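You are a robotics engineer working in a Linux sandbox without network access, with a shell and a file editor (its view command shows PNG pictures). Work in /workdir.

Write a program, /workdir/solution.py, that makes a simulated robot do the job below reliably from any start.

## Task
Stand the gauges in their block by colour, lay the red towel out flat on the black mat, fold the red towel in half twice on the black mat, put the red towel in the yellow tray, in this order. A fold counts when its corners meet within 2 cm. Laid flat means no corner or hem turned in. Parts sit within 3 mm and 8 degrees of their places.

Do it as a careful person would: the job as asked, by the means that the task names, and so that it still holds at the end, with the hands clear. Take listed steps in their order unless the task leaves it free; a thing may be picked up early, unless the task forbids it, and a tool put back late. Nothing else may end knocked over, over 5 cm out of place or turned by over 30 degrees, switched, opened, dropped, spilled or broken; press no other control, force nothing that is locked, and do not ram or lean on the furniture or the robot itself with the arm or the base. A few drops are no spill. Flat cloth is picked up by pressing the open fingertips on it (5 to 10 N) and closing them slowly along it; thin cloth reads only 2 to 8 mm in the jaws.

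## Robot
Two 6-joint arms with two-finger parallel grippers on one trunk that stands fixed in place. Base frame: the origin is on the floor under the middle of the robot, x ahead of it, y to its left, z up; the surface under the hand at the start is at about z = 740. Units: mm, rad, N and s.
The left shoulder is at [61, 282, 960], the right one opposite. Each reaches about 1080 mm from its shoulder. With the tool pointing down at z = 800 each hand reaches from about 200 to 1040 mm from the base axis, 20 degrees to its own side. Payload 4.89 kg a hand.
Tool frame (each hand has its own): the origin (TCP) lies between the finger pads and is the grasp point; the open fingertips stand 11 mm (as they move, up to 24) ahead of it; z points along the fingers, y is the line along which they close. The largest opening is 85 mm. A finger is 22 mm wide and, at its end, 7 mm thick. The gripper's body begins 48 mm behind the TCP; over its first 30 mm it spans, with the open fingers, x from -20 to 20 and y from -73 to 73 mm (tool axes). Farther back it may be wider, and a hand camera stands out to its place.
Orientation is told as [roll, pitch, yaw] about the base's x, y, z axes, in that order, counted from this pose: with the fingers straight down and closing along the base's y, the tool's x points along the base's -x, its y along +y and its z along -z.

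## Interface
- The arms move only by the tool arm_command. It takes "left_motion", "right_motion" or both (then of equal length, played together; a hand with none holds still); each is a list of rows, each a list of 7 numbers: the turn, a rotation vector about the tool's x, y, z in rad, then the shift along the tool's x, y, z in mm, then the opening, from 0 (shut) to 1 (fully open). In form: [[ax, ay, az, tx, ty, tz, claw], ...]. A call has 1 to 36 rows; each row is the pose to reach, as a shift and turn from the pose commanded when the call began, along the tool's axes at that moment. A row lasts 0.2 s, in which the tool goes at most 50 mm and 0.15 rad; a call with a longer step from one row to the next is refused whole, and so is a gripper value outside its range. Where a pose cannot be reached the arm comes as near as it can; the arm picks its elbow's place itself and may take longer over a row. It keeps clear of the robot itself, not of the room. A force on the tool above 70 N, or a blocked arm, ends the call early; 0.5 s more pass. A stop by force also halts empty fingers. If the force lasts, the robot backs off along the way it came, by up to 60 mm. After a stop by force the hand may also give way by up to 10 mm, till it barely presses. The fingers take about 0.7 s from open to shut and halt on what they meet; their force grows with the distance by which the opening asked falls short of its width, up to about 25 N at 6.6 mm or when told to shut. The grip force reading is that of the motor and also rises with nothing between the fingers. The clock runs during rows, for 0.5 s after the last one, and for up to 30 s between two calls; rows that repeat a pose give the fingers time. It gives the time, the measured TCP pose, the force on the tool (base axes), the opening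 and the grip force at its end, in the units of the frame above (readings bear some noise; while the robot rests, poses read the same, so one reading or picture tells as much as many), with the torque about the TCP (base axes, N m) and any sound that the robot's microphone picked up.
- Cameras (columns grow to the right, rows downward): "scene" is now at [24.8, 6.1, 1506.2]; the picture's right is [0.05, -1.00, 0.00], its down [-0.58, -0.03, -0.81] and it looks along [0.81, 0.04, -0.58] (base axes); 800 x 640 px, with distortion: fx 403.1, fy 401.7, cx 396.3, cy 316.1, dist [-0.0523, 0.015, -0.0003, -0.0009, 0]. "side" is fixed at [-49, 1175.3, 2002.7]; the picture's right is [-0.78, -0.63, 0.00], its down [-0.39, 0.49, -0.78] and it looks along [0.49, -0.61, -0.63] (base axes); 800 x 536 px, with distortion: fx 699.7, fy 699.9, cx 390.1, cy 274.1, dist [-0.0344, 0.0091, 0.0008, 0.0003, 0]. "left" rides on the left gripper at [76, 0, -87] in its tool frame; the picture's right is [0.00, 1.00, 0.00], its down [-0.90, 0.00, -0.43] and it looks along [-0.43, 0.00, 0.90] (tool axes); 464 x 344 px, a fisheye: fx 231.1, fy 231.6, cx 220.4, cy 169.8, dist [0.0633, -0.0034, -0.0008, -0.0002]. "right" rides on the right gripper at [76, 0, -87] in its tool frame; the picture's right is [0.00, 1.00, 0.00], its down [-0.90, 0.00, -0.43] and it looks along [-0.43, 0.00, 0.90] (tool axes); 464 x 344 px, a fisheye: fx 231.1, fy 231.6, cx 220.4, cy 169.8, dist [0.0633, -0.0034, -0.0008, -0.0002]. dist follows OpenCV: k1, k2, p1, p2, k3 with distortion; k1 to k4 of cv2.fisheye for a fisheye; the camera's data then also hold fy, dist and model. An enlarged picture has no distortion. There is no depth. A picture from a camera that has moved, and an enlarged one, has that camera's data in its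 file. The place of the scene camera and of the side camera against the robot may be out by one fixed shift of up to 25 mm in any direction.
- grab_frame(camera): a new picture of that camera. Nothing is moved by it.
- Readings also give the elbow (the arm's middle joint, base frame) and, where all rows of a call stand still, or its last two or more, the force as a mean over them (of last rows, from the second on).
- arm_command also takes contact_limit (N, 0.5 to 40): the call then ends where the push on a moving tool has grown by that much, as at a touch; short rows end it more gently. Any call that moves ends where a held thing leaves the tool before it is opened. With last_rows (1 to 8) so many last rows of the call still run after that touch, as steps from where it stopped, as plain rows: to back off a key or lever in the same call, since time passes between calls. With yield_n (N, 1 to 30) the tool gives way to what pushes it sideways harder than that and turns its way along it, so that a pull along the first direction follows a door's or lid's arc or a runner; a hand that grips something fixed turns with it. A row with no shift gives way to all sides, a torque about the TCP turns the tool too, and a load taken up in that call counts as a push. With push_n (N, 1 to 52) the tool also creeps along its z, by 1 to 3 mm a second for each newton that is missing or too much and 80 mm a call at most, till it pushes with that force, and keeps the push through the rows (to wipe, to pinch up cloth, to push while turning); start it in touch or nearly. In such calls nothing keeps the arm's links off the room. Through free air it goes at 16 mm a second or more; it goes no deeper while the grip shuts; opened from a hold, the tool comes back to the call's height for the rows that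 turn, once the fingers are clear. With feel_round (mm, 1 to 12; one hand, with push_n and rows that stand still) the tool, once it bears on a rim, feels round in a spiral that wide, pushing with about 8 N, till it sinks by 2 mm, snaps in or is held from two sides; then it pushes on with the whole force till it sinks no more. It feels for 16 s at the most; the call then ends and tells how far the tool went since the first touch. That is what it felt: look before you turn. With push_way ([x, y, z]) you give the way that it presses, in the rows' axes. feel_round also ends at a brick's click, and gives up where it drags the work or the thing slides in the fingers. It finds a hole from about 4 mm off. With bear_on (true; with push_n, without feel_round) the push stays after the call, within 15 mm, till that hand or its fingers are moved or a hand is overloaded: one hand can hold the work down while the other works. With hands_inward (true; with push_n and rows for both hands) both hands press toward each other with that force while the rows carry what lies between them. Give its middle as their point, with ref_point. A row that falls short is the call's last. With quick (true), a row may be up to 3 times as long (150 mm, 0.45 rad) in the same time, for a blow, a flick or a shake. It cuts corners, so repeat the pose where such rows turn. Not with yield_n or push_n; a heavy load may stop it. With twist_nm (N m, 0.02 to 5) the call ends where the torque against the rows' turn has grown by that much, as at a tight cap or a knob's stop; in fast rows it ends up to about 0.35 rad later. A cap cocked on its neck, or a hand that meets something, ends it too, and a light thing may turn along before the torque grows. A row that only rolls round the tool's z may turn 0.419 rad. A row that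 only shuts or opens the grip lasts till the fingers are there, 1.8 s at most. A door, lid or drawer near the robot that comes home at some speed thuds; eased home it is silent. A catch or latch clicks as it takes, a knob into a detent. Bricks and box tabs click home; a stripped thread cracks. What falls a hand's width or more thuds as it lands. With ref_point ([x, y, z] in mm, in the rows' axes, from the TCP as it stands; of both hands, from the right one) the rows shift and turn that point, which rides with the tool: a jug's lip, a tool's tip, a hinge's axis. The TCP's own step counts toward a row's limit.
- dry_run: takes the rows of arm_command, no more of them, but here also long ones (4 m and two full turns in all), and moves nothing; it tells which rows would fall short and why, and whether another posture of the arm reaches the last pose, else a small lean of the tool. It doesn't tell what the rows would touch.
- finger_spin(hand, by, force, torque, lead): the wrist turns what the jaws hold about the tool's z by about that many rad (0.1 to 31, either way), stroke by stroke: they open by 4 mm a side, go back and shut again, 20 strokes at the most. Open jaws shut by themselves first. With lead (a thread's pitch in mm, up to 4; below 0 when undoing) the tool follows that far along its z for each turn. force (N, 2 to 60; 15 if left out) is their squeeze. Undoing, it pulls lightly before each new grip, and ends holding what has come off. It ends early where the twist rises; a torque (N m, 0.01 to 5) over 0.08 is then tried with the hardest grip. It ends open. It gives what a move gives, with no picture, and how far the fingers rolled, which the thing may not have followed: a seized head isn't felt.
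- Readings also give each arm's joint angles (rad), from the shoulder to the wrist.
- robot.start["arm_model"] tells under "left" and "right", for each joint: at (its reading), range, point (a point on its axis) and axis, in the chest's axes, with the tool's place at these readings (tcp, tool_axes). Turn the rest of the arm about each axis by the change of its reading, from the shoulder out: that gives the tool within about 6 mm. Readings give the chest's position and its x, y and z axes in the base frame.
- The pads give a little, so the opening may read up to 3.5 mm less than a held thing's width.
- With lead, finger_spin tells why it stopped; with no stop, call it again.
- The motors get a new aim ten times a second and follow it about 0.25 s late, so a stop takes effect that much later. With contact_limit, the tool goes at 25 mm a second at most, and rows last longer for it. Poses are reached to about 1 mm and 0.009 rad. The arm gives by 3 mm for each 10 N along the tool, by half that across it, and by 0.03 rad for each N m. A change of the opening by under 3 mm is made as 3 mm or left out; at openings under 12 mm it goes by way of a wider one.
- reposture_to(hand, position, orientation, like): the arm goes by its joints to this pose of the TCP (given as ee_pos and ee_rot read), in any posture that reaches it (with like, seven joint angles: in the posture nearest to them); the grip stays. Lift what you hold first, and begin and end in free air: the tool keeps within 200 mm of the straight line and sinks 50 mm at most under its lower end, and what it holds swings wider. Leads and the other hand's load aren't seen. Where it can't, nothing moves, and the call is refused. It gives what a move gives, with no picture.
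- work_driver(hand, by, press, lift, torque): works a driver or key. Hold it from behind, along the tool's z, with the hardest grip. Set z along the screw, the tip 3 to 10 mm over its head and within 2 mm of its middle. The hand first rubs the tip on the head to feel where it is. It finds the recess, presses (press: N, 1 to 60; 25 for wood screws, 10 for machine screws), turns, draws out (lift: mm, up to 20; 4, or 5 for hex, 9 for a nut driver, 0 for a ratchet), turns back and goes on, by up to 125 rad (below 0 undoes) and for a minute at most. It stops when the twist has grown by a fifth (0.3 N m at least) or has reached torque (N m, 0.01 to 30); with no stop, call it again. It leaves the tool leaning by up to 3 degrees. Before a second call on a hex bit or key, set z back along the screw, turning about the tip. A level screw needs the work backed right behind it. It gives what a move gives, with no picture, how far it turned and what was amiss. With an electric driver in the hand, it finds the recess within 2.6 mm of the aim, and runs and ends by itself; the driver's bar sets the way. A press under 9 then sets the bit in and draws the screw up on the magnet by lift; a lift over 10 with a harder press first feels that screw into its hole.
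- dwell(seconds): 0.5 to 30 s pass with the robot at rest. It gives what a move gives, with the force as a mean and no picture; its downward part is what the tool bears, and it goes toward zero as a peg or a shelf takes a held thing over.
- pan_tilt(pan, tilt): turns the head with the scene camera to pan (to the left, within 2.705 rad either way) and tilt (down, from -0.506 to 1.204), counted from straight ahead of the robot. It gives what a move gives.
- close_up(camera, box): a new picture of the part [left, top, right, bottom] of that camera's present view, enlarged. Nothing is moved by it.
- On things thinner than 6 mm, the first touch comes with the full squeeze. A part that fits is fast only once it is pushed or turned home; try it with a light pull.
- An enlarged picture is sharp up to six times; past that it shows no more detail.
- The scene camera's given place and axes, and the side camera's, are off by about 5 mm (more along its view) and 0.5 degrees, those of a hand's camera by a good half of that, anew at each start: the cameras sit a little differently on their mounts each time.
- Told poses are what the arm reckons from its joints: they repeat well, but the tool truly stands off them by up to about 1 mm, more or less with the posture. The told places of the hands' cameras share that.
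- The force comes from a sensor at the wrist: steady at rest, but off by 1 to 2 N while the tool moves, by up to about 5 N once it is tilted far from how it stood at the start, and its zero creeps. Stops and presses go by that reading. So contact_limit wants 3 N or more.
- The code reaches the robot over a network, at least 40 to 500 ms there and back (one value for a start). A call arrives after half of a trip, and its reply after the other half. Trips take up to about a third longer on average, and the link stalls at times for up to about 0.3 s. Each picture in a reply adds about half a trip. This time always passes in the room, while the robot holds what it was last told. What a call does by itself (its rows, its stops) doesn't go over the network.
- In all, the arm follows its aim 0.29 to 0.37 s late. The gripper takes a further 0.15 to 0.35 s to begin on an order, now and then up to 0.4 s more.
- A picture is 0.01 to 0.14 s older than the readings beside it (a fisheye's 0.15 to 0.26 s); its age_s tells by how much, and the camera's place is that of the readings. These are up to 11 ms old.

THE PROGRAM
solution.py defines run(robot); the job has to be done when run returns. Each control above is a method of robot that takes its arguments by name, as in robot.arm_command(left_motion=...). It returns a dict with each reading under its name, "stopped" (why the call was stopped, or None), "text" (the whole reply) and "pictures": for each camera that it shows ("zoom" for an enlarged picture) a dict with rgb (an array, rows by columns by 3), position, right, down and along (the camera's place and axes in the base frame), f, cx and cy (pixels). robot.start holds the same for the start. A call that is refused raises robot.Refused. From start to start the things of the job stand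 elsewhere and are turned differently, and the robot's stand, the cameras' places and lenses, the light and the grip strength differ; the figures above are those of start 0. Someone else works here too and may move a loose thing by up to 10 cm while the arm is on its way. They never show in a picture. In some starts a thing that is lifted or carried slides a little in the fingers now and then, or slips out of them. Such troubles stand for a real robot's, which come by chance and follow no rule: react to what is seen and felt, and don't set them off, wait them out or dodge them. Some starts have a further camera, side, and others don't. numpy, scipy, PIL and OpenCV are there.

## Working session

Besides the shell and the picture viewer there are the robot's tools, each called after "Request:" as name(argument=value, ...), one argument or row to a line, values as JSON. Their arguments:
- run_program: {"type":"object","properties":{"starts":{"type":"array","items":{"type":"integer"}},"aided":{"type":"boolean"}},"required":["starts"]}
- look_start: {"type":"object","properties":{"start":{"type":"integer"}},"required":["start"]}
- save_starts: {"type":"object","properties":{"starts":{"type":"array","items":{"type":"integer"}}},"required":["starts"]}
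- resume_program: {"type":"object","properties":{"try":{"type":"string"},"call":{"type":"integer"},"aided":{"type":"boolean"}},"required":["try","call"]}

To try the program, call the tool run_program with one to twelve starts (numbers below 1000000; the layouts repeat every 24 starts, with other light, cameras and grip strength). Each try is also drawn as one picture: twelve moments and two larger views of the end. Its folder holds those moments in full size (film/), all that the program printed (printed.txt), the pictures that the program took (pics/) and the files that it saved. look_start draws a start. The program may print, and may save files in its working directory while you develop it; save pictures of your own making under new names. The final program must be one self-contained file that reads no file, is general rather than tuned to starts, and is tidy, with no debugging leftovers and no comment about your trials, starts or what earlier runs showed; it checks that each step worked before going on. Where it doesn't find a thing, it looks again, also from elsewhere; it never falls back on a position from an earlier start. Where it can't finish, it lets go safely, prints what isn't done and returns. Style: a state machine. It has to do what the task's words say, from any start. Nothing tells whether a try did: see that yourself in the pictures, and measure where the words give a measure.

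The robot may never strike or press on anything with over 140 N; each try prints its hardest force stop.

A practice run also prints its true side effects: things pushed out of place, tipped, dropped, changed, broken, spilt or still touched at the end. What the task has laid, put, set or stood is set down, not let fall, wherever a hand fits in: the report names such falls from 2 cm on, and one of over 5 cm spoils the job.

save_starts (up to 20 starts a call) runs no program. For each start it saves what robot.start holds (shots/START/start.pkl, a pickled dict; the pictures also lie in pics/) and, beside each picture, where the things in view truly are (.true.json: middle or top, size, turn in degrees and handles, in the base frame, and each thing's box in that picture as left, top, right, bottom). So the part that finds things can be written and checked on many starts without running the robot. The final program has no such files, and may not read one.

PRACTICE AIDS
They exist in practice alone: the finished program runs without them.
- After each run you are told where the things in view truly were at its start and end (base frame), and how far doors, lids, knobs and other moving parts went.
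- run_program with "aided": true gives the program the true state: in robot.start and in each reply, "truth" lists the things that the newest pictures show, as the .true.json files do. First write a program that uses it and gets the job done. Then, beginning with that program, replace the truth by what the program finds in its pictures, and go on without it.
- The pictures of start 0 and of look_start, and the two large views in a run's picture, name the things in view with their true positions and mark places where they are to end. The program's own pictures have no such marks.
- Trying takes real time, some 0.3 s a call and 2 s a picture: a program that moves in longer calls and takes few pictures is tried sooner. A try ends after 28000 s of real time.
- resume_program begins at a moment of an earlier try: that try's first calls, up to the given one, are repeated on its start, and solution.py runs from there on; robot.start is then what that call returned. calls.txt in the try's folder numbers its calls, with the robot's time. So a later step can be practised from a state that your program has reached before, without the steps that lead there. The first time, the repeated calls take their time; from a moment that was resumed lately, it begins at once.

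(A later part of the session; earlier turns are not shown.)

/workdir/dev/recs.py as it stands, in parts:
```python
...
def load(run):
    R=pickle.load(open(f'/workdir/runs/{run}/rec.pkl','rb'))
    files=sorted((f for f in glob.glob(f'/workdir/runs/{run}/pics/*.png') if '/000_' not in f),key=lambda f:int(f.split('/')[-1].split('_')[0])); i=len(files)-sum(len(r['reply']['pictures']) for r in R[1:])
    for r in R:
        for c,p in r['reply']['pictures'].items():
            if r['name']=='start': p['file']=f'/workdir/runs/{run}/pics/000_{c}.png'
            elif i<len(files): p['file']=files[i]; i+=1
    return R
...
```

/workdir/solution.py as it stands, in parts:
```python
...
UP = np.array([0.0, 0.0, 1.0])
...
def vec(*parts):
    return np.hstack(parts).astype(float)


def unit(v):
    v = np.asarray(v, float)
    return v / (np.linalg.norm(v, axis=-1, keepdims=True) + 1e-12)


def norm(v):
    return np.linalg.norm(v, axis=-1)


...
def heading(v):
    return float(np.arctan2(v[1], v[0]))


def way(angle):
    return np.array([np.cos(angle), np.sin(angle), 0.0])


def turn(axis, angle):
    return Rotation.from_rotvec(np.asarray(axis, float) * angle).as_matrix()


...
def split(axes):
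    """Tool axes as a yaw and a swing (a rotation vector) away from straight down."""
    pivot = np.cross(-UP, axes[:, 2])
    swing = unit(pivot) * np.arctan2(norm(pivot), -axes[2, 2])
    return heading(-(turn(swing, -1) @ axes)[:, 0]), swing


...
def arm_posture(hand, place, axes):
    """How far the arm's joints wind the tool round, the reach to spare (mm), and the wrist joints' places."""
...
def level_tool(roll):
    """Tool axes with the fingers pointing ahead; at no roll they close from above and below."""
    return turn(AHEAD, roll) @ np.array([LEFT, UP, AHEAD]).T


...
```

```bash
cd /workdir; cat src/40_towel_vision.py src/50_towel_work.py
```

```text
# ---------------------------------------------------------------- seeing the towel, the mat and the tray

MAT_TOP = TABLE + 2.0
MAT_HALF = 220.0
TRAY_HALF = 120.0
TRAY_RIM = TABLE + 30.0
TOWEL_SIDE = 328.0
AHEAD = way(0.0)
LEFT = way(np.pi / 2)


class Outline:
    """The largest patch of a colour on a level: a closed line of points 1 mm apart, anticlockwise."""

    def __init__(self, view, colour, low, high, z=MAT_TOP + 1):
        self.grid = level_grid(low, high, 1.0, z)
        patch = (view.read(view.likeness(colour), self.grid) > 0.5).astype(np.uint8)
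        patch = cv2.morphologyEx(patch, cv2.MORPH_CLOSE, np.ones((3, 3), np.uint8))
        patch = cv2.morphologyEx(patch, cv2.MORPH_OPEN, np.ones((3, 3), np.uint8))
        lines = cv2.findContours(patch, cv2.RETR_EXTERNAL, cv2.CHAIN_APPROX_NONE)[0]
        line = max(lines, key=cv2.contourArea, default=None)
        if line is None or cv2.contourArea(line) < 3000:
            raise Retry(f"no {colour} patch is in sight")
        self.mask = cv2.drawContours(np.zeros_like(patch), [line], -1, 1, -1)
        self.area = float(self.mask.sum())
        self.middle = self.grid[self.mask > 0].mean(0)
        self.shade = view.read(np.log(view.rgb.sum(2) + 20.0).astype(np.float32), self.grid)
        points = ndimage.gaussian_filter1d(line[:, 0, ::-1] + np.array(low, float), 1.0, axis=0, mode="wrap")
        if cv2.contourArea(points.astype(np.float32), True) < 0:
            points = points[::-1]
        run = vec(0, np.cumsum(norm(np.diff(points, axis=0))))
        marks = np.arange(0, run[-1], 1.0)
        self.points = np.c_[np.interp(marks, run, points[:, 0]), np.interp(marks, run, points[:, 1]),
                            np.full(len(marks), z)]
        index = np.arange(len(marks))
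        self.normals = unit(np.cross(self.at(index + 7) - self.at(index - 7), UP))
        beyond = self.points + self.normals * 3
        hidden = (view.read(view.fingers, beyond, 1.0) > 0.5) | np.any(
            (beyond[:, :2] < low) | (beyond[:, :2] > high), axis=1)
        self.whole = hidden.sum() < 5

    def at(self, index):
        return self.points[np.asarray(index, int) % len(self.points)]

    def nearest(self, point):
        return self.points[norm(self.points - point).argmin()]

    def line(self, first, last):
        """A straight line through a stretch: a point, its direction from first to last, and the worst miss."""
        points = self.at(np.linspace(first, last, 24))
        centre = points.mean(0)
        along = np.linalg.svd(points - centre)[2][0]
        along = along * np.sign(along @ (points[-1] - points[0]))
        return centre, along, norm(np.cross(points - centre, along)).max()

    def corners(self):
        """The places where the line turns outwards."""
        index = np.arange(len(self.points))
        before, after = self.points - self.at(index - 22), self.at(index + 22) - self.points
        bend = np.arctan2(np.cross(before, after)[:, 2], np.sum(before * after, 1))
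        peaks = (bend > min(0.6, 0.9 * bend.max())) & (bend == ndimage.maximum_filter1d(bend, 31, mode="wrap"))
        return [Corner(self, i) for i in index[peaks]]

    def roughness(self, point, radius=75.0):
        """How much folds and ridges mottle the cloth round a point."""
        slope = ndimage.gaussian_gradient_magnitude(self.shade, 1.0)
        inner = (cv2.erode(self.mask, np.ones((9, 9), np.uint8)) > 0) & (norm(self.grid - point) < radius)
        return float(np.sqrt(np.mean(slope[inner] ** 2))) if inner.any() else 1.0


class Corner:
    """A corner of an outline; its flaw tells how far it is from a clean, square one."""

    def __init__(self, outline, index):
        fits = [outline.line(index + sense * 7, index + sense * 42) for sense in (1, -1)]
        (p, a, _), (q, b, _) = fits
        self.index, self.sides = index, np.array([a, b])
        self.inward = unit(a + b)
        meet = p + a * np.cross(q - p, b)[2] / max(np.cross(a, b)[2], 0.2)
        blunt = norm(meet - outline.at(index))
        self.place = meet if blunt < 6 else outline.at(index)
        self.flaw = abs(np.arcsin(np.clip(a @ b, -1, 1))) / 0.25 + max(f[2] for f in fits) / 3 + blunt / 7


class Quad:
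    """Straight lines through the far, left, near and right side of an outline.

    Corner k is where side k meets the next one.
    """

    def __init__(self, outline):
        self.outline = outline
        self.yaw = np.angle(np.sum((outline.normals[:, 0] + 1j * outline.normals[:, 1]) ** 4)) / 4
        offsets = outline.points - outline.middle
        lines = []
        for k in range(4):
            out, along = way(self.yaw + k * np.pi / 2), way(self.yaw + (k + 1) * np.pi / 2)
            depth = offsets @ out
            on = (outline.normals @ out > 0.9) & (depth > depth.max() - 35)
            slopes, fit = np.c_[np.ones(on.sum()), offsets[on] @ along], np.zeros(2)
            weights = np.ones(on.sum())
            for _ in range(6):
                fit = solve_robustly(slopes, depth[on] - depth.max(), weights, 50.0, [0.1, 3e3])[0]
                weights = 0.02 + ramp(depth[on] - depth.max() - slopes @ fit, -4, -1)
            lines.append(vec((out - along * fit[1])[:2], depth.max() + fit[0]))
        pairs = [np.array([lines[k], lines[(k + 1) % 4]]) for k in range(4)]
        self.corners = np.array([outline.middle + vec(np.linalg.solve(p[:, :2], p[:, 2]), 0) for p in pairs])
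        self.centre = self.corners.mean(0)
        self.lengths = norm(self.corners - np.roll(self.corners, 1, axis=0))
        self.gaps = self.corners - [outline.nearest(corner) for corner in self.corners]
        polygon = self.corners[:, :2].astype(np.float32)
        self.bulge = max(abs(cv2.pointPolygonTest(polygon, tuple(p[:2]), True)) for p in outline.points[::4])

    def side(self, k):
        """The middle of a side, on the outline itself, and the side's outward direction."""
        first, last = self.corners[k - 1], self.corners[k]
        along, middle = unit(last - first), (first + last) / 2
        out = np.cross(along, UP)
        offsets = self.outline.points - middle
        near = (abs(offsets @ along) < 30) & (abs(offsets @ out) < 40)
        return middle + out * (np.median(offsets[near] @ out) if near.any() else 0.0), out

    def missing(self):
        """For each corner, the way from the cloth to where that corner of the open towel belongs."""
        ways = self.gaps.copy()
        rough = [self.outline.roughness(corner) for corner in self.corners]
        for k in range(4):
            end, other = (k, k - 1) if rough[k] > rough[k - 1] else (k - 1, k)
            ways[end] += unit(self.corners[end] - self.corners[other]) * max(0.0, TOWEL_SIDE - self.lengths[k])
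        return ways


def find_mat(view, low, high):
    """The middle of the black mat, or None."""
    step = 4.0
    span = int(MAT_HALF / step) + 6
    grid = level_grid(np.array(low) - span * step, np.array(high) + span * step, step, MAT_TOP)
    dark = (view.read(view.likeness("mat"), grid, 0.5) - 0.5).astype(np.float32)
    edge = abs(level_grid([-span * step] * 2, [(span + 0.5) * step] * 2, step, 0)).max(-1) - MAT_HALF
    shape = np.where(edge > 0, -1.0, np.where(edge > -24, 1.0, 0.1)).astype(np.float32)
    scores = cv2.matchTemplate(dark, shape, cv2.TM_CCORR) / (0.5 * abs(shape).sum())
    i, j = np.unravel_index(scores.argmax(), scores.shape)
    return grid[i + span, j + span] if scores[i, j] > 0.3 else None


def find_table_edge(view, mat):
    """The x of the table's front edge: the sharpest change of brightness in front of the mat."""
    front = mat[0] - MAT_HALF
    grid = level_grid((front - 80, mat[1] - 100), (front - 9, mat[1] + 100), 0.5, TABLE)
    profile = np.median(view.read(view.rgb.astype(np.float32), grid, np.nan), axis=1)
    change = np.nan_to_num(norm(ndimage.gaussian_filter1d(profile, 1.5, axis=0, order=1, mode="nearest")))
    if change.max() < 1.0:
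        raise Retry("the table's edge is not in clear view")
    return grid[change.argmax(), 0, 0]


def hanging_area(view, top):
    """The share of the towel that shows when it hangs across the view from about this point."""
    grid = level_grid((-350, -210), (30, 210), 2.0, 0.0)[..., ::-1] + top
    return (view.read(view.likeness("towel"), grid) > 0.5).sum() * 4 / TOWEL_SIDE ** 2


class Tray:
    """The yellow tray: its middle, and the direction into it over the rim that faces the robot."""

    def __init__(self, view, low, high):
        outline = Outline(view, "yellow", low, high, (TABLE + TRAY_RIM) / 2)
        centre, size, angle = cv2.minAreaRect(outline.points[:, :2].astype(np.float32))
        log('tray', np.array(centre), np.array(size), float(np.degrees(wrap(np.radians(angle), np.pi / 2))), outline.whole, (truth(None, 'towel tray') or {}).get('top'))
        if not 2 * TRAY_HALF - 25 < min(size) <= max(size) < 2 * TRAY_HALF + 85:
            raise Retry("the tray is not in clear view")
        self.centre, self.inward = vec(centre, MAT_TOP), way(wrap(np.radians(angle), np.pi / 2))

    def spread(self, points):
        """How far points lie from the middle, counted towards the nearest rim."""
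        return abs((points - self.centre) @ turn(UP, heading(self.inward)))[..., :2].max(-1)

    def distance(self, points):
        """Distance of points from the rim."""
        return np.hypot(np.maximum(abs(self.spread(points) - TRAY_HALF) - 4, 0),
                        np.maximum(points[..., 2] - TRAY_RIM, 0))


# ---------------------------------------------------------------- handling cloth

CORNER_GRIPS = ((30, 48.0), (36, 58.0), (26, 42.0))
CORNER_ASIDE = 16.0
PRESS = 7.0
RUB_OPENING = 14.0


def bearing_of(hand, spot):
    return heading(spot[:2] - (60, 420 * SIDE[hand]))


def fingertips_at(hand, spot, yaw, opening=0.0, level=False):
    """The most upright pose that reaches a spot with the fingertips; level keeps both tips equally high."""
    outwards = way(bearing_of(hand, spot))
    towards = way(yaw) * np.sign(way(yaw) @ outwards) if level else outwards
    for lean in np.arange(0, 0.85 if level else 1.3, 0.04):
        axes = turn(np.cross(towards, UP), lean) @ tool(yaw)
        place = spot - axes[:, 2] * tip_ahead(opening) + UP * 11 * abs(axes[2, 0])
        if spare_reach(hand, place, axes) > 10:
            return place, axes
    raise Retry("a part of the towel is out of reach")


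def level_tool(roll):
    """Tool axes with the fingers pointing ahead; at no roll they close from above and below."""
    return turn(AHEAD, roll) @ np.array([LEFT, UP, AHEAD]).T


class ClothHands:
    """Both hands as tools for cloth: they look, pinch, carry, rub and let go."""

    def __init__(self, rig):
        self.rig = rig
        self.yaw = dict.fromkeys(HANDS, 0.0)
        self.twist = dict.fromkeys(HANDS, 0.0)
        self.obstacles = {}
        self.edge = None

    def has_room(self, place, axes, opening):
        points = hand_points(opening) @ axes.T + place
        on_table = points[points[:, 2] < points[:, 2].min() + 3, 0].min() > self.edge - 4
        return on_table and all(thing.distance(points).min() > 4 for thing in self.obstacles.values())

    def park(self, *hands):
        paths = {}
        for hand in hands:
            here, place = self.rig.aim[hand][0], vec(490, SIDE[hand] * 590, 1020)
            if norm(here - place) > 10:
                paths[hand] = [(vec(here[:2], max(here[2], 900)), None, None), (place, tool(), None)]
        if paths:
            self.rig.move(paths)

    def overhead(self, hand, centre, half):
        """A picture of a patch of the table, from as straight above as the hand's reach allows."""
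        for slant, aside in ((s, a) for s in np.arange(0.25, 1.0, 0.1) for a in (0, 50, 100, 150)):
            place, axes = viewpoint(centre + LEFT * SIDE[hand] * aside, 2.05 * half, 0.0, slant)
            if spare_reach(hand, place, axes) > 8:
                break
        self.rig.travel(hand, place, axes, FULL_OPEN, settle=2)
        return self.rig.zoom(hand, box_around(centre, vec(half, half + 20, 0)))

    def watch(self, hand, centre, half):
        """The towel's outline; if the picture cuts it off, another is taken from farther away."""
        for half in (half, half + 50):
            centre = vec(centre[:2], MAT_TOP)
            view = self.overhead(hand, centre, half)
            outline = Outline(view, "towel", centre[:2] - half - 50, centre[:2] + half + 50)
            log('outline', hand, round(outline.area / TOWEL_SIDE ** 2, 3), outline.whole, tnote())
            if outline.whole or any(self.holds(other) for other in HANDS):
                break
            centre = (outline.points.min(0) + outline.points.max(0)) / 2
        return outline

    def holds(self, hand):
        return self.rig.opening[hand] == 0 and self.rig.width(hand) > 0.5

    def tips(self, hand):
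        place, axes = self.rig.measured(hand)
        return place + axes[:, 2] * tip_ahead(0) - UP * 11 * abs(axes[2, 0])

    def hover(self, poses, height=5.0):
        """Bring each hand from above to just over its (place, axes, opening)."""
        if not all(self.has_room(*pose) for pose in poses.values()):
            raise Retry("there is no room for a hand at the towel")
        aim = self.rig.aim
        self.rig.move({hand: [(vec(aim[hand][0][:2], max(aim[hand][0][2], 870)), None, None),
                              (vec(place[:2], 870), axes, opening), HOLD, (place + UP * height, axes, None)]
                       for hand, (place, axes, opening) in poses.items()}, settle=2)
        for hand, (place, _, _) in poses.items():
            if norm((self.rig.measured(hand)[0] - place)[:2]) > 6:
                raise Retry("a hand did not get to the towel")

    def press(self, paths, force=PRESS, step=4.0, stay=False):
        """Follow paths while bearing on the cloth; with stay the push lasts after the move."""
        rig = self.rig
        poses = rig.rows(paths, step)
        reply = rig.play(poses, push_n=force, bear_on=stay)
        for hand, track in poses.items():
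            rig.aim[hand] = (rig.measured(hand)[0], track[-1][1])
        return reply

    def gather(self, hands):
        """Press the open fingertips on the cloth, close them and lift a little; tells whether all hold."""
        rig = self.rig
        shares = vec(np.ones(7), np.linspace(1, 0, 9)[1:], np.zeros(3))
        openings = {hand: rig.opening[hand] for hand in hands}
        for _ in range(3):
            reply = self.press({hand: [(None, None, opening * share) for share in shares]
                                for hand, opening in openings.items()})
            if not reply["stopped"]:
                break
            openings = {hand: rig.width(hand) for hand in hands}
            rig.opening.update(openings)
        rig.move({hand: [(rig.aim[hand][0] + UP * 15, None, 0.0)] for hand in hands}, step=10, settle=1)
        log('pinched', [(h, self.tips(h).round(), rig.width(h)) for h in hands], tnote())
        return all(self.holds(hand) for hand in hands)

    def pinch(self, grips, height=5.0):
        """Pinch with each hand at its (spot, yaw, opening)."""
        self.hover({hand: (*fingertips_at(hand, spot, yaw, opening, True), opening)
                    for hand, (spot, yaw, opening) in grips.items()}, height)
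        self.yaw.update({hand: yaw for hand, (_, yaw, _) in grips.items()})
        return self.gather(list(grips))

    def corner_grip(self, hand, corner, size, body=1):
        """A grip that closes along one hem of a corner; body is +1 if the towel is to lie beyond the hands."""
        inset, opening = CORNER_GRIPS[size % len(CORNER_GRIPS)]
        for twist in np.array([-1, 1, 3]) * SIDE[hand] * body * np.pi / 4:
            yaw, bend = heading(corner.inward) + twist, wrap(twist, np.pi)
            spot = (corner.place + way(heading(corner.inward) - bend) * inset
                    + way(heading(corner.inward) + bend) * CORNER_ASIDE)
            try:
                place, axes = fingertips_at(hand, spot, yaw, opening, True)
            except Retry:
                continue
            if norm(split(axes)[1]) < 0.6 and self.has_room(place, axes, opening):
                self.twist[hand] = twist
                return spot, yaw, opening
        return None

    def carry(self, poses):
        """Play rows with cloth in the fingers, and go on after a stop that left the grip as it was."""
        rig = self.rig
        for _ in range(4):
            stopped = rig.play(poses)["stopped"]
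            if not all(self.holds(hand) for hand in poses):
                raise Retry("the towel has slipped from the fingers")
            if not stopped:
                return
            log('carry stopped', stopped)
            if max(norm(rig.force(hand)) for hand in poses) > 20:
                break
            done = np.argmin(sum(norm(np.array([pose[0] for pose in track]) - rig.aim[hand][0])
                                 for hand, track in poses.items()))
            poses = rig.rows({hand: track[done:] for hand, track in poses.items()}, 48.0)
        raise Retry("something is in the way of the hands")

    def move_tips(self, routes, step=30.0, settle=0):
        """Carry the cloth through spots, each hand at the yaw that is set for it."""
        self.carry(self.rig.rows({hand: [(*fingertips_at(hand, spot, self.yaw[hand]), None) for spot in spots]
                                  for hand, spots in routes.items()}, step, settle))

    def release(self, *hands, opening=FULL_OPEN):
        """Open the fingers, give the cloth time to settle, and lift the hands straight up."""
        rig = self.rig
        rig.move({hand: [(None, None, opening)] for hand in hands}, settle=6)
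        rig.move({hand: [(rig.aim[hand][0] + UP * up, None, None) for up in (10, 20, 30, 70)] for hand in hands},
                 step=20)

    def rub(self, strokes, brush=False):
        """Draw the fingertips, a little apart, from one spot to another, bearing on the cloth.

        With brush they pass just over the cloth instead, one behind the other, and press on it only at the end.
        """
        rig, poses = self.rig, {}
        for hand, (start, end) in strokes.items():
            far = max((start, end), key=lambda spot: norm(spot[:2] - (60, 420 * SIDE[hand])))
            yaw = wrap(heading(end - start) + np.pi / 2, np.pi) if brush else bearing_of(hand, far)
            place, axes = fingertips_at(hand, far, yaw, RUB_OPENING, True)
            poses[hand] = (place + start - far, axes, RUB_OPENING)
        self.hover(poses, 3.5)
        ends = {hand: [(rig.aim[hand][0] + end - start, None, None)] for hand, (start, end) in strokes.items()}
        if brush:
            rig.move(ends, step=6, settle=1)
        self.press({hand: [HOLD] * 6 + ends[hand] * (not brush) + [HOLD] * 2 for hand in strokes}, 5.0, 6.0)
        rig.move({hand: [(rig.aim[hand][0] + UP * up, None, None) for up in (15, 80)] for hand in strokes}, step=30)
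```

```bash
cd /workdir; cat src/60_job.py src/main.py src/y1.py src/dev_hook.py src/zlib.py src/z5.py; cat dev/f2.py dev/pm.py dev/pk.py
```

```text
# ---------------------------------------------------------------- the job

class Job:
    """A state machine: each state is a method that does one step, checks it and returns the next state."""

    STEPS = ("the gauges are not all standing in their block", "the towel has not been laid out flat",
             "the towel is not folded twice", "the towel is not in the tray")

    def __init__(self, robot):
        self.rig = Rig(robot)
        self.gauges, self.towel = GaugeWork(self.rig), TowelWork(self.rig)
        self.outline, self.done, self.body, self.hem_tries = None, 0, 1, 0
        # For each state: how often it may be entered, and where to go on if it meets something unexpected.
        self.states = {
            self.find_places: (3, self.find_places),
            self.survey_gauges: (25, self.survey_gauges),
            self.move_gauge: (50, self.survey_gauges),
            self.check_gauges: (5, self.survey_gauges),
            self.find_towel: (40, self.find_towel),
            self.judge_towel: (150, self.find_towel),
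            self.open_towel: (22, self.find_towel),
            self.lay_towel: (22, self.find_towel),
            self.smooth_towel: (70, self.find_towel),
            self.turn_out_corners: (40, self.find_towel),
            self.fold_once: (7, self.find_towel),
            self.bring_to_edge: (7, self.find_towel),
            self.fold_again: (6, self.find_towel),
            self.judge_packet: (12, self.find_towel),
            self.find_packet: (8, self.find_packet),
            self.stow_towel: (8, self.find_packet),
            self.check_tray: (6, self.find_packet)}

    def run(self, state=None):
        state, visits = state or self.find_places, dict.fromkeys(self.states, 0)
        while state is not None:
            limit, fallback = self.states[state]
            visits[state] += 1
            if visits[state] > limit:
                raise Failed(f"the step {state.__name__} keeps going wrong")
            log('STATE', state.__name__)
            try:
                state = state()
            except (Retry, ValueError, self.rig.robot.Refused) as trouble:
                log('RETRY', trouble, '' if isinstance(trouble, Retry) else _tb.format_exc())
                self.let_go()
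                state = fallback

    def let_go(self):
        """Lower whatever the hands may hold until it rests, open them and lift them clear."""
        rig = self.rig
        rig.aim = {hand: rig.measured(hand) for hand in HANDS}
        shut = [hand for hand in HANDS if rig.opening[hand] == 0]
        high = [hand for hand in shut if rig.aim[hand][0][2] > 820]
        if high:
            shift = AHEAD * max(0.0, 730 - min(rig.aim[hand][0][0] for hand in high))
            rig.move({hand: [(rig.aim[hand][0] + shift, None, None),
                             (vec((rig.aim[hand][0] + shift)[:2], min(rig.aim[hand][0][2], 880)), None, None)]
                      for hand in high}, step=30)
        if shut:
            rig.move({hand: [(vec(rig.aim[hand][0][:2], TABLE + 42 - 30 * (rig.width(hand) > 13)), None, None)]
                      for hand in shut}, step=5, contact_limit=4)
            rig.move({hand: [(None, None, min(FULL_OPEN, rig.width(hand) + 36))] for hand in shut}, settle=6)
        low = [hand for hand in HANDS if rig.aim[hand][0][2] < 850]
        if low:
            backs = {hand: rig.aim[hand][0] - rig.aim[hand][1][:, 2] * 45 for hand in low}
            rig.move({hand: [(back, None, None), (vec(back[:2], 890), None, None)] for hand, back in backs.items()},
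                     step=20)

    # -- the gauges

    def find_places(self):
        rig, towel = self.rig, self.towel
        towel.park(*HANDS)
        rig.call("pan_tilt", pan=0.0, tilt=0.72)
        scene = rig.look("scene")
        rig.balance("scene", scene, (620, -500), (1050, 550))
        rig.balance("right", rig.views["right"], (600, -700), (1050, 700))
        self.gauges.find_block(scene)
        towel.find_mat()
        towel.park(*HANDS)
        towel.find_tray()
        towel.obstacles["block"] = self.gauges.block
        return self.survey_gauges

    def survey_gauges(self):
        self.gauges.survey()
        return self.move_gauge

    def move_gauge(self):
        gauge = self.gauges.choose()
        if gauge is None:
            return self.check_gauges
        self.gauges.handle(gauge)
        return self.move_gauge

    def check_gauges(self):
        if not self.gauges.check_block():
            return self.survey_gauges
        self.towel.obstacles.update(self.gauges.gauges)
        if self.gauges.stand:
            self.towel.obstacles["stand"] = self.gauges.stand
        self.done = 1
        return self.find_towel

    # -- the towel

    def find_towel(self):
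        self.done = 1
        self.outline = self.towel.find_towel()
        return self.judge_towel

    def judge_towel(self):
        quad = Quad(self.outline)
        flat = self.towel.is_flat(quad)
        if self.towel.blunt_corners(quad):
            return self.turn_out_corners
        if flat and self.towel.is_placed(quad):
            self.done, self.hem_tries = 2, 0
            return self.fold_once
        return self.smooth_towel if self.towel.can_smooth(quad) else self.open_towel

    def open_towel(self):
        dog_eared = self.towel.touched.max() > 1
        hem = self.hem_tries < 3 and not dog_eared and self.towel.best_hem(self.outline)
        if hem:
            self.body, self.hem_tries = hem[1], self.hem_tries + 1
            self.towel.take_hem(*hem)
        else:
            self.towel.open_up(self.outline)
            self.body, self.hem_tries = 1, 0
        return self.lay_towel

    def lay_towel(self):
        self.outline = self.towel.lay_out(self.body)
        return self.judge_towel

    def smooth_towel(self):
        self.outline = self.towel.smooth(Quad(self.outline))
        return self.judge_towel

    def turn_out_corners(self):
        self.outline = self.towel.turn_out(Quad(self.outline))
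        return self.judge_towel

    def fold_once(self):
        if self.towel.fold_once(Quad(self.outline)):
            return self.bring_to_edge
        self.towel.release(*HANDS)
        return self.find_towel

    def bring_to_edge(self):
        self.outline = self.towel.bring_to_edge()
        return self.fold_again if self.towel.is_at_edge(Quad(self.outline)) else self.judge_towel

    def fold_again(self):
        self.outline = self.towel.fold_again(Quad(self.outline))
        return self.judge_packet

    def judge_packet(self):
        if not self.towel.is_folded_twice(Quad(self.outline)):
            return self.judge_towel
        self.done = 3
        return self.stow_towel

    def find_packet(self):
        self.towel.park(*HANDS)
        self.towel.find_tray()
        self.outline = self.towel.find_towel()
        return self.check_tray if self.towel.tray.spread(self.outline.middle) < TRAY_HALF else self.judge_packet

    def stow_towel(self):
        self.outline = self.towel.stow(Quad(self.outline))
        return self.check_tray

    def check_tray(self):
        if not self.towel.is_stowed(self.outline):
            return self.find_towel
        self.towel.park(*HANDS)
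        self.done = 4
        return None


def run(robot):
    job = Job(robot)
    try:
        job.run()
    except Failed as trouble:
        job.let_go()
        job.towel.park(*HANDS)
        print(f"Stopped, since {trouble}. Not done: {'; '.join(Job.STEPS[job.done:])}.")
class _Late(Exception): pass
def run(robot):

    job=Job(robot); job.find_places()
    for s in job.states: job.states[s]=(99,job.states[s][1])
    job.towel.obstacles['gauges']=g=Plate('g',(42,65),70,[0]); g.top[:2]=job.gauges.block.top[:2]; g.yaw=job.gauges.block.yaw
    op=job.open_towel
    def open_towel():
        if _time.time()-_T0>LIMIT: raise _Late()
        return op()
    job.open_towel=open_towel; job.states[open_towel]=job.states[op]
    try:
        while True: job.run(job.find_towel); log('CYCLE DONE')
    except Failed as e: log('FAILED',e); print(e)
    except _Late: pass
LIMIT=1700


# ---- development only
import time as _time, pickle as _pickle, traceback as _tb, os as _os
_REC = []
_T0 = _time.time()
def log(*a):
    with open('log.txt', 'a') as f:
        f.write(f"[{_REC[-1]['n'] if _REC else 0} t={_REC[-1]['reply'].get('clock') if _REC else 0} w={_time.time()-_T0:.0f}] " + ' '.join(np.array2string(x, precision=2, suppress_small=True, separator=',').replace('\n', '') if isinstance(x, np.ndarray) else (f'{x:.2f}' if isinstance(x, float) else str(x)) for x in a) + '\n')
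def truth(rig, name=None):
    for r in reversed(_REC):
        t = r['reply'].get('truth') or []
        t = t.get('things', []) if isinstance(t, dict) else t
        for x in t:
            if x['name'] == name: return x
class _Spy:
    def __init__(s, robot):
        s._r = robot; s.start = robot.start; s.Refused = robot.Refused; s._keep('start', {}, robot.start)
    def _keep(s, name, args, reply):
        r = {k: v for k, v in reply.items() if k != 'pictures'}
        r['pictures'] = {c: {k: (cv2.imencode('.png', v)[1] if k == 'rgb' and _KEEP else None if k == 'rgb' else v) for k, v in p.items()} for c, p in reply.get('pictures', {}).items()}
        _REC.append(dict(n=len(_REC), name=name, args=args, reply=r, wall=_time.time() - _T0))
    def __getattr__(s, name):
        def f(**a):
            r = getattr(s._r, name)(**a); s._keep(name, a, r); return r
        return f
_KEEP = False
_run = run
def run(robot):
    try:
        _run(_Spy(robot))
    except Exception:
        log(_tb.format_exc()); print(_tb.format_exc()[-600:])
    finally:
        _pickle.dump(_REC, open('rec.pkl', 'wb'))
def describe(rig, g, colour=None):
    t = truth(rig, (colour or (g.colour if g else '')) + ' pin gauge')
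    out = [] if g is None else [g.centre, 'tilt', float(np.degrees(g.tilt)), 'head', float(np.degrees(heading(g.axis))), 'score', float(g.score)]
    if t: out += ['| true', (g.centre - g.axis * 10 - t['centre']) if g else np.array(t['centre']), t['tilt']]
    return out or [None]
def tnote():
    t = truth(None, 'red towel')
    return f"| {np.array(t['own_corners']).astype(int).tolist()} {t['lies_open']}".replace(', ', ',') if t else ''
def terr(n):
    t = truth(None, 'red towel')
    if not t: return ''
    c = np.array(t['own_corners'], float); d = norm(c[:, None] - c[None])
    return f"ERR{n}={d.max() if n == 2 else min(max(d[0,1],d[2,3]),max(d[0,3],d[1,2])):.0f}"

# ---- experiments by resume
def begin(robot,seat=None):
    st=dict(robot.start); st['pictures']={c:robot.grab_frame(camera=c)['pictures'][c] for c in ('left','right','scene')}
    st.update({k:v for k,v in robot.dwell(seconds=0.5).items() if k!='pictures'})
    robot.start=st; rig=Rig(robot); w=TowelWork(rig); w.mat=np.array(truth(rig,'black mat')['top'],float); w.edge=600.
    rig.opening={h:0.0 if rig.width(h)<12 else min(85,rig.width(h)) for h in HANDS}
    rig.balance('scene',rig.views['scene'],(620,-500),(1050,550))
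    for h in HANDS: rig.balance(h,rig.views[h],(600,-700),(1050,700))
    if seat is not None: rig.seat['left']=np.array(seat)/[1,1,1,57,57,57]
    return rig,w
def own(): return np.array(truth(None,'red towel')['own_corners'],float)
def tipshot(rig,h,half=34):
    p,a=rig.measured(h); return rig.zoom(h,box_around(p+a[:,2]*22,np.array([half,half,20])))
def snap(w,centre,half=(130,180,60)): w.rig.zoom('scene',box_around(centre,np.array(half)))
def true_tray(w,c,deg):
    t=Tray.__new__(Tray); t.centre=vec(c,MAT_TOP); t.inward=way(np.radians(deg+90)); w.tray=t; return t
def diag_stow(w,shots=True):
    rig=w.rig; tray,u=w.tray.centre,w.tray.inward; v=np.cross(UP,u); df=unit(u-v); trail=105.
    d0=way(w.yaw['right']-np.pi/4)
    def draw(course,step):
        w.carry(rig.rows({'right':[(*fingertips_at('right',s,heading(a)+np.pi/4),None) for s,a in course]},step,2))
        log('drawn',course[-1][0],terr(2),norm(split(rig.measured('right')[1])[1]),rig.width('right'),tnote())
        if shots: snap(w,course[-1][0]-course[-1][1]*100,(130,130,30))
    goal=tray-u*18+df*trail
    first=w.tips('right')-d0*trail; last=goal-df*(trail+290)
    bow,t=norm((last-first)[:2])*0.35,np.linspace(0,1,121)[:,None]
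    curve=((1-t)**3*first+3*(1-t)**2*t*(first+d0*bow)+3*(1-t)*t**2*(last-df*bow)+t**3*last)*[1,1,0]
    aheads=unit(np.gradient(curve,axis=0))[10::10]; spots=curve[10::10]+aheads*trail
    spots[:,2]=MAT_TOP+20+34*ramp(norm(spots-spots[-1]),70,0)
    draw(list(zip(spots,aheads)),15)
    draw([(goal-df*b+UP*up,df) for b,up in ((220,56),(140,44))],15)
    draw([(goal-df*b+UP*up,df) for b,up in ((50,28),(0,20))],15)
    w.release('right',opening=30.); log('released',terr(2),tnote())
    w.watch('right',tray,165)
def run(robot):
    rig,w=begin(robot,SEAT); quad=Quad(w.watch_mat(vec(670,30),160)); w.is_at_edge(quad)
    q=Quad(w.fold_again(quad)); w.is_folded_twice(q)
    true_tray(w,(1048,-356),-69)
    tp=w.take_packet
    def take(q):
        r=tp(q); tipshot(rig,'right',60); snap(w,w.tips('right')+(-60,60,0),(130,130,30)); return r
    w.take_packet=take
    w.is_stowed(w.stow(q))
SEAT=[ 1.08,-0.3 , 1.52, 0.22, 0.01,-0.07]
import sys,re,glob,numpy as np
np.set_printoptions(linewidth=200)
for f in sorted(glob.glob(f'runs/{sys.argv[1]}_start*/log.txt')):
    ids=None
    for l in open(f):
        m=re.match(r'\[(\d+) [^\]]*\] (once|laid|stroked|unclamped|twice|clamped) .*\| (\[\[.*\]\])',l)
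        if not m: continue
        c=np.array(eval(m[3]),float)
        if m[2]=='once':
            o=np.argsort(-c[:,1]); L=sorted(o[:2],key=lambda i:c[i,0]); R=sorted(o[2:],key=lambda i:-c[i,0]); ids=L+R   # outer(top) first
            print(f[-10:-8],m[1],'once L',(c[L[0]]-c[L[1]]).astype(int),'R',(c[R[1]]-c[R[0]]).astype(int),'y',c[ids,1].astype(int),'z',c[ids,2].astype(int),end=' ')
        elif m[2]=='clamped': print('clamp',l.split('clamped')[1].split(']')[0].split(',')[1])
        elif m[2] in('laid','twice'):
            d=c[ids]-c[ids[3]]*[1,1,0]-[0,0,742]; print('    ',m[1],m[2],d.astype(int).tolist())
"""packet measures against truth"""
import sys,glob,re,numpy as np,cv2,pickle; sys.path[:0]=['/workdir','/workdir/dev']
import recs, solution as S
from solution import *
S.log=lambda *a:None; S.terr=lambda n:''; S.tnote=lambda:''
def packets(run,word='twice'):
    for f in sorted(glob.glob(f'/workdir/runs/{run}_start*/log.txt')):
        name=f.split('/')[-2]; R=None
        for l in open(f):
            m=re.match(rf'\[(\d+) [^\]]*\] {word} ',l)
            if not m: continue
            R=R or recs.load(name); n=int(m[1])
            if 'zoom' not in R[n]['reply']['pictures']: continue
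            z=dict(R[n]['reply']['pictures']['zoom']); z['rgb']=cv2.imread(z['file'])[:,:,::-1]; v=Picture(z)
            C=np.array(recs.things(R[n])['red towel']['own_corners']); c=C.mean(0)
            g=level_grid((603,c[1]-150),(622,c[1]+10),3,TABLE).reshape(-1,3); col=v.read(v.rgb,g[v.shows(g)]).astype(float); col=col[col.min(1)>0.6*col.max(1)]
            if len(col)>10: v.white=np.median(col,axis=0)
            yield name[-2:],n,v,C,R
def extents(o):
    q=Quad(o); P=(o.points-q.centre)@turn(UP,q.yaw)
    lo,hi=P.min(0),P.max(0)
    hem=P[P[:,0]<lo[0]+45]; left=P[P[:,1]>hi[1]-45]; far=P[P[:,0]>hi[0]-45]
    return q,np.ptp(left[:,0]),np.ptp(hem[:,1]),np.ptp(far[:,1])
if __name__=='__main__':
    for run in sys.argv[1:]:
        for s,n,v,C,R in packets(run):
            c=C.mean(0); o=Outline(v,'towel',c[:2]-(60,230),c[:2]+(230,60),747.); q,X,Y,Yf=extents(o); D=C@turn(UP,q.yaw)
            print(run,s,n,'err %2.0f dx %2.0f dy %2.0f dz %2.0f | X %.0f Y %.0f Yf %.0f area %.3f bulge %.0f'%(norm(C[:,None]-C).max(),*np.ptp(D,axis=0),X,Y,Yf,o.area/328**2,q.bulge))
"""pk.py run:call ... : the packet seen from above with true corners"""
import sys,glob,re,numpy as np,cv2,pickle; sys.path[:0]=['/workdir','/workdir/dev']
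import recs, solution as S
tiles=[]
for a in sys.argv[1:]:
    name,*ns=a.split(':'); R=recs.load(name)
    for n in map(int,ns):
        z=dict(R[n]['reply']['pictures']['zoom']); z['rgb']=cv2.imread(z['file'])[:,:,::-1]; v=S.Picture(z)
        C=np.array(recs.things(R[n])['red towel']['own_corners']); c=C.mean(0)
        g=S.level_grid(c[:2]-(45,195),c[:2]+(195,45),0.65,745); im=np.clip(v.read(v.rgb,g)[::-1,::-1,::-1]*1.4,0,255).astype(np.uint8).copy()
        for k,p in enumerate(C):
            q=(v.on_level(v.pixel(p),745)-g[-1,-1])/-0.65; cv2.circle(im,(int(q[1]),int(q[0])),2,(0,255,0),1); cv2.putText(im,str(k),(int(q[1])-12,int(q[0])+4),0,0.35,(0,255,0),1)
        cv2.putText(im,f'{name[-2:]}:{n} e{S.norm(C[:,None]-C).max():.0f}',(2,14),0,0.5,(0,255,255),1); tiles.append(im)
tiles+=[np.zeros_like(tiles[0])]*(-len(tiles)%4)
cv2.imwrite('/workdir/dev/v.png',np.vstack([np.hstack(tiles[i:i+4]) for i in range(0,len(tiles),4)]))
```

```bash
cd /workdir; python3 - <<'E'
import pickle,numpy as np,sys
np.set_printoptions(precision=2,suppress=True,linewidth=180)
s=pickle.load(open('shots/0/start.pkl','rb'))
m=s['arm_model']['left']
print(m.keys() if isinstance(m,dict) else type(m))
for j in (m['joints'] if 'joints' in m else m): print(j)
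import solution as S
from solution import *
a=-0.42; ah=way(a)
for y in (-200,-50):
  for r0 in (0,np.pi):
    print('y',y,'r0',r0)
    for phi in np.linspace(0,np.pi,7):
        ax=turn(ah,-phi)@level_tool(r0)
        ax=turn(unit(np.cross(UP,ax[:,2])),0.8*(phi/np.pi)**2)@ax
        tip=vec(596,y,742)+way(a+np.pi/2)*300*phi/np.pi+UP*115*np.sin(phi)
        w,sp,_=arm_posture('left',tip-ax[:,2]*24,ax)
        wrist=tip-ax[:,2]*266; out=(wrist-vec(60,420,960))[:2]; b=heading(out)+np.arcsin(134/norm(out))
        print('  %.2f winding %.2f yaw %.2f spare %.0f roll %.2f across %.2f'%(phi,w,split(ax)[0],sp,b-w,ax[:,2]@way(b+np.pi/2)),ax[:,2])
E
grep -n "STATE\|halves\|once\|twice" runs/038_start46/log.txt | cut -c1-200 | head -40; for s in 60 61 62 63 64 65 67 68 70 71; do grep -m1 "STATE fold_once" runs/043_start$s/log.txt; done;  for f in runs/038_start*/log.txt; do echo $f $(grep -m1 "STATE fold_once" $f) $(grep -m1 halves $f | cut -c1-70); done
```

```text
dict_keys(['at', 'range', 'point', 'axis', 'slides', 'tcp', 'tool_axes'])
at
range
point
axis
slides
tcp
tool_axes
y -200 r0 0
  0.00 winding -2.53 yaw -1.57 spare 50 roll 1.57 across 0.82 [1. 0. 0.]
  0.52 winding -1.72 yaw -1.14 spare 104 roll 0.85 across 0.71 [ 0.97 -0.05 -0.23]
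  1.05 winding -1.04 yaw -0.76 spare 235 roll 0.32 across 0.45 [ 0.88 -0.18 -0.43]
  1.57 winding -0.47 yaw -0.42 spare 288 roll -0.07 across 0.10 [ 0.74 -0.33 -0.58]
  2.09 winding 0.02 yaw -0.08 spare 273 roll -0.38 across -0.20 [ 0.61 -0.45 -0.66]
  2.62 winding 0.45 yaw 0.30 spare 268 roll -0.68 across -0.38 [ 0.51 -0.51 -0.69]
  3.14 winding 0.89 yaw 0.73 spare 234 roll -1.02 across -0.45 [ 0.47 -0.52 -0.72]
y -200 r0 3.141592653589793
  0.00 winding 0.61 yaw 1.57 spare 50 roll -1.57 across 0.82 [1. 0. 0.]
  0.52 winding 1.42 yaw 2.00 spare 104 roll -2.29 across 0.71 [ 0.97 -0.05 -0.23]
  1.05 winding 2.10 yaw 2.38 spare 62 roll -2.82 across 0.45 [ 0.88 -0.18 -0.43]
  1.57 winding -3.61 yaw 2.72 spare -13 roll 3.07 across 0.10 [ 0.74 -0.33 -0.58]
  2.09 winding -3.13 yaw 3.07 spare 81 roll 2.76 across -0.20 [ 0.61 -0.45 -0.66]
  2.62 winding -2.69 yaw -2.84 spare 170 roll 2.46 across -0.38 [ 0.51 -0.51 -0.69]
  3.14 winding -2.25 yaw -2.41 spare 234 roll 2.12 across -0.45 [ 0.47 -0.52 -0.72]
y -50 r0 0
  0.00 winding -2.37 yaw -1.57 spare 101 roll 1.57 across 0.72 [1. 0. 0.]
  0.52 winding -1.60 yaw -1.14 spare 175 roll 0.92 across 0.57 [ 0.97 -0.05 -0.23]
  1.05 winding -0.92 yaw -0.76 spare 222 roll 0.44 across 0.25 [ 0.88 -0.18 -0.43]
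  1.57 winding -0.35 yaw -0.42 spare 191 roll 0.09 across -0.13 [ 0.74 -0.33 -0.58]
  2.09 winding 0.10 yaw -0.08 spare 196 roll -0.17 across -0.40 [ 0.61 -0.45 -0.66]
  2.62 winding 0.48 yaw 0.30 spare 189 roll -0.42 across -0.54 [ 0.51 -0.51 -0.69]
  3.14 winding 0.89 yaw 0.73 spare 170 roll -0.75 across -0.58 [ 0.47 -0.52 -0.72]
y -50 r0 3.141592653589793
  0.00 winding 0.77 yaw 1.57 spare 101 roll -1.57 across 0.72 [1. 0. 0.]
  0.52 winding 1.54 yaw 2.00 spare 175 roll -2.22 across 0.57 [ 0.97 -0.05 -0.23]
  1.05 winding 2.22 yaw 2.38 spare 98 roll -2.70 across 0.25 [ 0.88 -0.18 -0.43]
  1.57 winding 2.79 yaw 2.72 spare -5 roll -3.05 across -0.13 [ 0.74 -0.33 -0.58]
  2.09 winding -3.05 yaw 3.07 spare 17 roll 2.97 across -0.40 [ 0.61 -0.45 -0.66]
  2.62 winding -2.66 yaw -2.84 spare 93 roll 2.72 across -0.54 [ 0.51 -0.51 -0.69]
  3.14 winding -2.25 yaw -2.41 spare 170 roll 2.39 across -0.58 [ 0.47 -0.52 -0.72]
5:[23 t=None w=69] STATE find_towel
7:[26 t=None w=76] STATE judge_towel
9:[26 t=None w=77] STATE open_towel
23:[58 t=169.9 w=650] STATE lay_towel
26:[68 t=None w=731] STATE judge_towel
29:[68 t=None w=731] STATE smooth_towel
33:[74 t=None w=777] STATE judge_towel
35:[74 t=None w=777] STATE fold_once
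37:[80 t=None w=893] halves ERR1=9 [146.75,147.2 ] | [[691,193,749],[688,-133,744],[694,-133,743],[697,196,743]] 0.49
38:[80 t=None w=893] STATE bring_to_edge
40:[86 t=None w=941] once ERR1=10 [[746.0, 196.0], [583.0, 194.0], [581.0, -134.0], [745.0, -136.0]] len [333.,164.,327.,164.] gap [0.,5.,8.,1.] bulge 7.32 | [[581,193,737],[584,-133,730],[591,-133,72
41:[86 t=None w=941] STATE fold_again
46:[102 t=None w=1100] STATE judge_packet
47:[102 t=None w=1100] twice ERR2=31 [[806.0, 23.0], [614.0, 0.0], [652.0, -175.0], [818.0, -152.0]] len [175.,194.,180.,168.] gap [13.,15., 1., 6.] bulge 12.62 0.29 | [[627,-24,751],[645,-2,743],[645
48:[102 t=None w=1100] STATE judge_towel
50:[102 t=None w=1100] STATE open_towel
67:[144 t=501.2 w=1810] STATE lay_towel
70:[154 t=None w=1915] STATE judge_towel
72:[154 t=None w=1915] STATE open_towel
[217 t=None w=856] STATE fold_once
[258 t=None w=1254] STATE fold_once
[309 t=None w=1881] STATE fold_once
[250 t=None w=1206] STATE fold_once
[360 t=None w=1468] STATE fold_once
[215 t=None w=844] STATE fold_once
[206 t=None w=991] STATE fold_once
[198 t=None w=745] STATE fold_once
[235 t=None w=1146] STATE fold_once
[302 t=None w=1644] STATE fold_once
runs/038_start25/log.txt [98 t=None w=970] STATE fold_once [104 t=None w=1036] halves ERR1=13 [139.08,138.95] | [[697,-144,744],[
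runs/038_start26/log.txt
runs/038_start27/log.txt [73 t=None w=683] STATE fold_once [79 t=None w=792] halves ERR1=9 [140.22,134.48] | [[694,249,747],[697,
runs/038_start30/log.txt [91 t=None w=928] STATE fold_once [97 t=None w=983] halves ERR1=8 [139.15,145.02] | [[694,-125,743],[701
runs/038_start32/log.txt [71 t=None w=686] STATE fold_once [77 t=None w=759] halves ERR1=8 [139.75,138.87] | [[697,190,743],[704,
runs/038_start35/log.txt [112 t=None w=1067] STATE fold_once [118 t=None w=1140] halves ERR1=9 [139.17,137.65] | [[692,254,745],[69
runs/038_start38/log.txt [110 t=None w=894] STATE fold_once [116 t=None w=960] halves ERR1=20 [142.5 ,135.55] | [[700,133,743],[69
runs/038_start40/log.txt [62 t=None w=543] STATE fold_once [68 t=None w=634] halves ERR1=9 [134.7 ,140.98] | [[703,-134,743],[701
runs/038_start41/log.txt [108 t=None w=1029] STATE fold_once [114 t=None w=1115] halves ERR1=10 [138.34,139.28] | [[702,-133,743],[
runs/038_start42/log.txt [152 t=None w=1429] STATE fold_once [158 t=None w=1499] halves ERR1=43 [164.77,143.8 ] | [[673,195,746],[7
runs/038_start45/log.txt
runs/038_start46/log.txt [74 t=None w=777] STATE fold_once [80 t=None w=893] halves ERR1=9 [146.75,147.2 ] | [[691,193,749],[688,
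```

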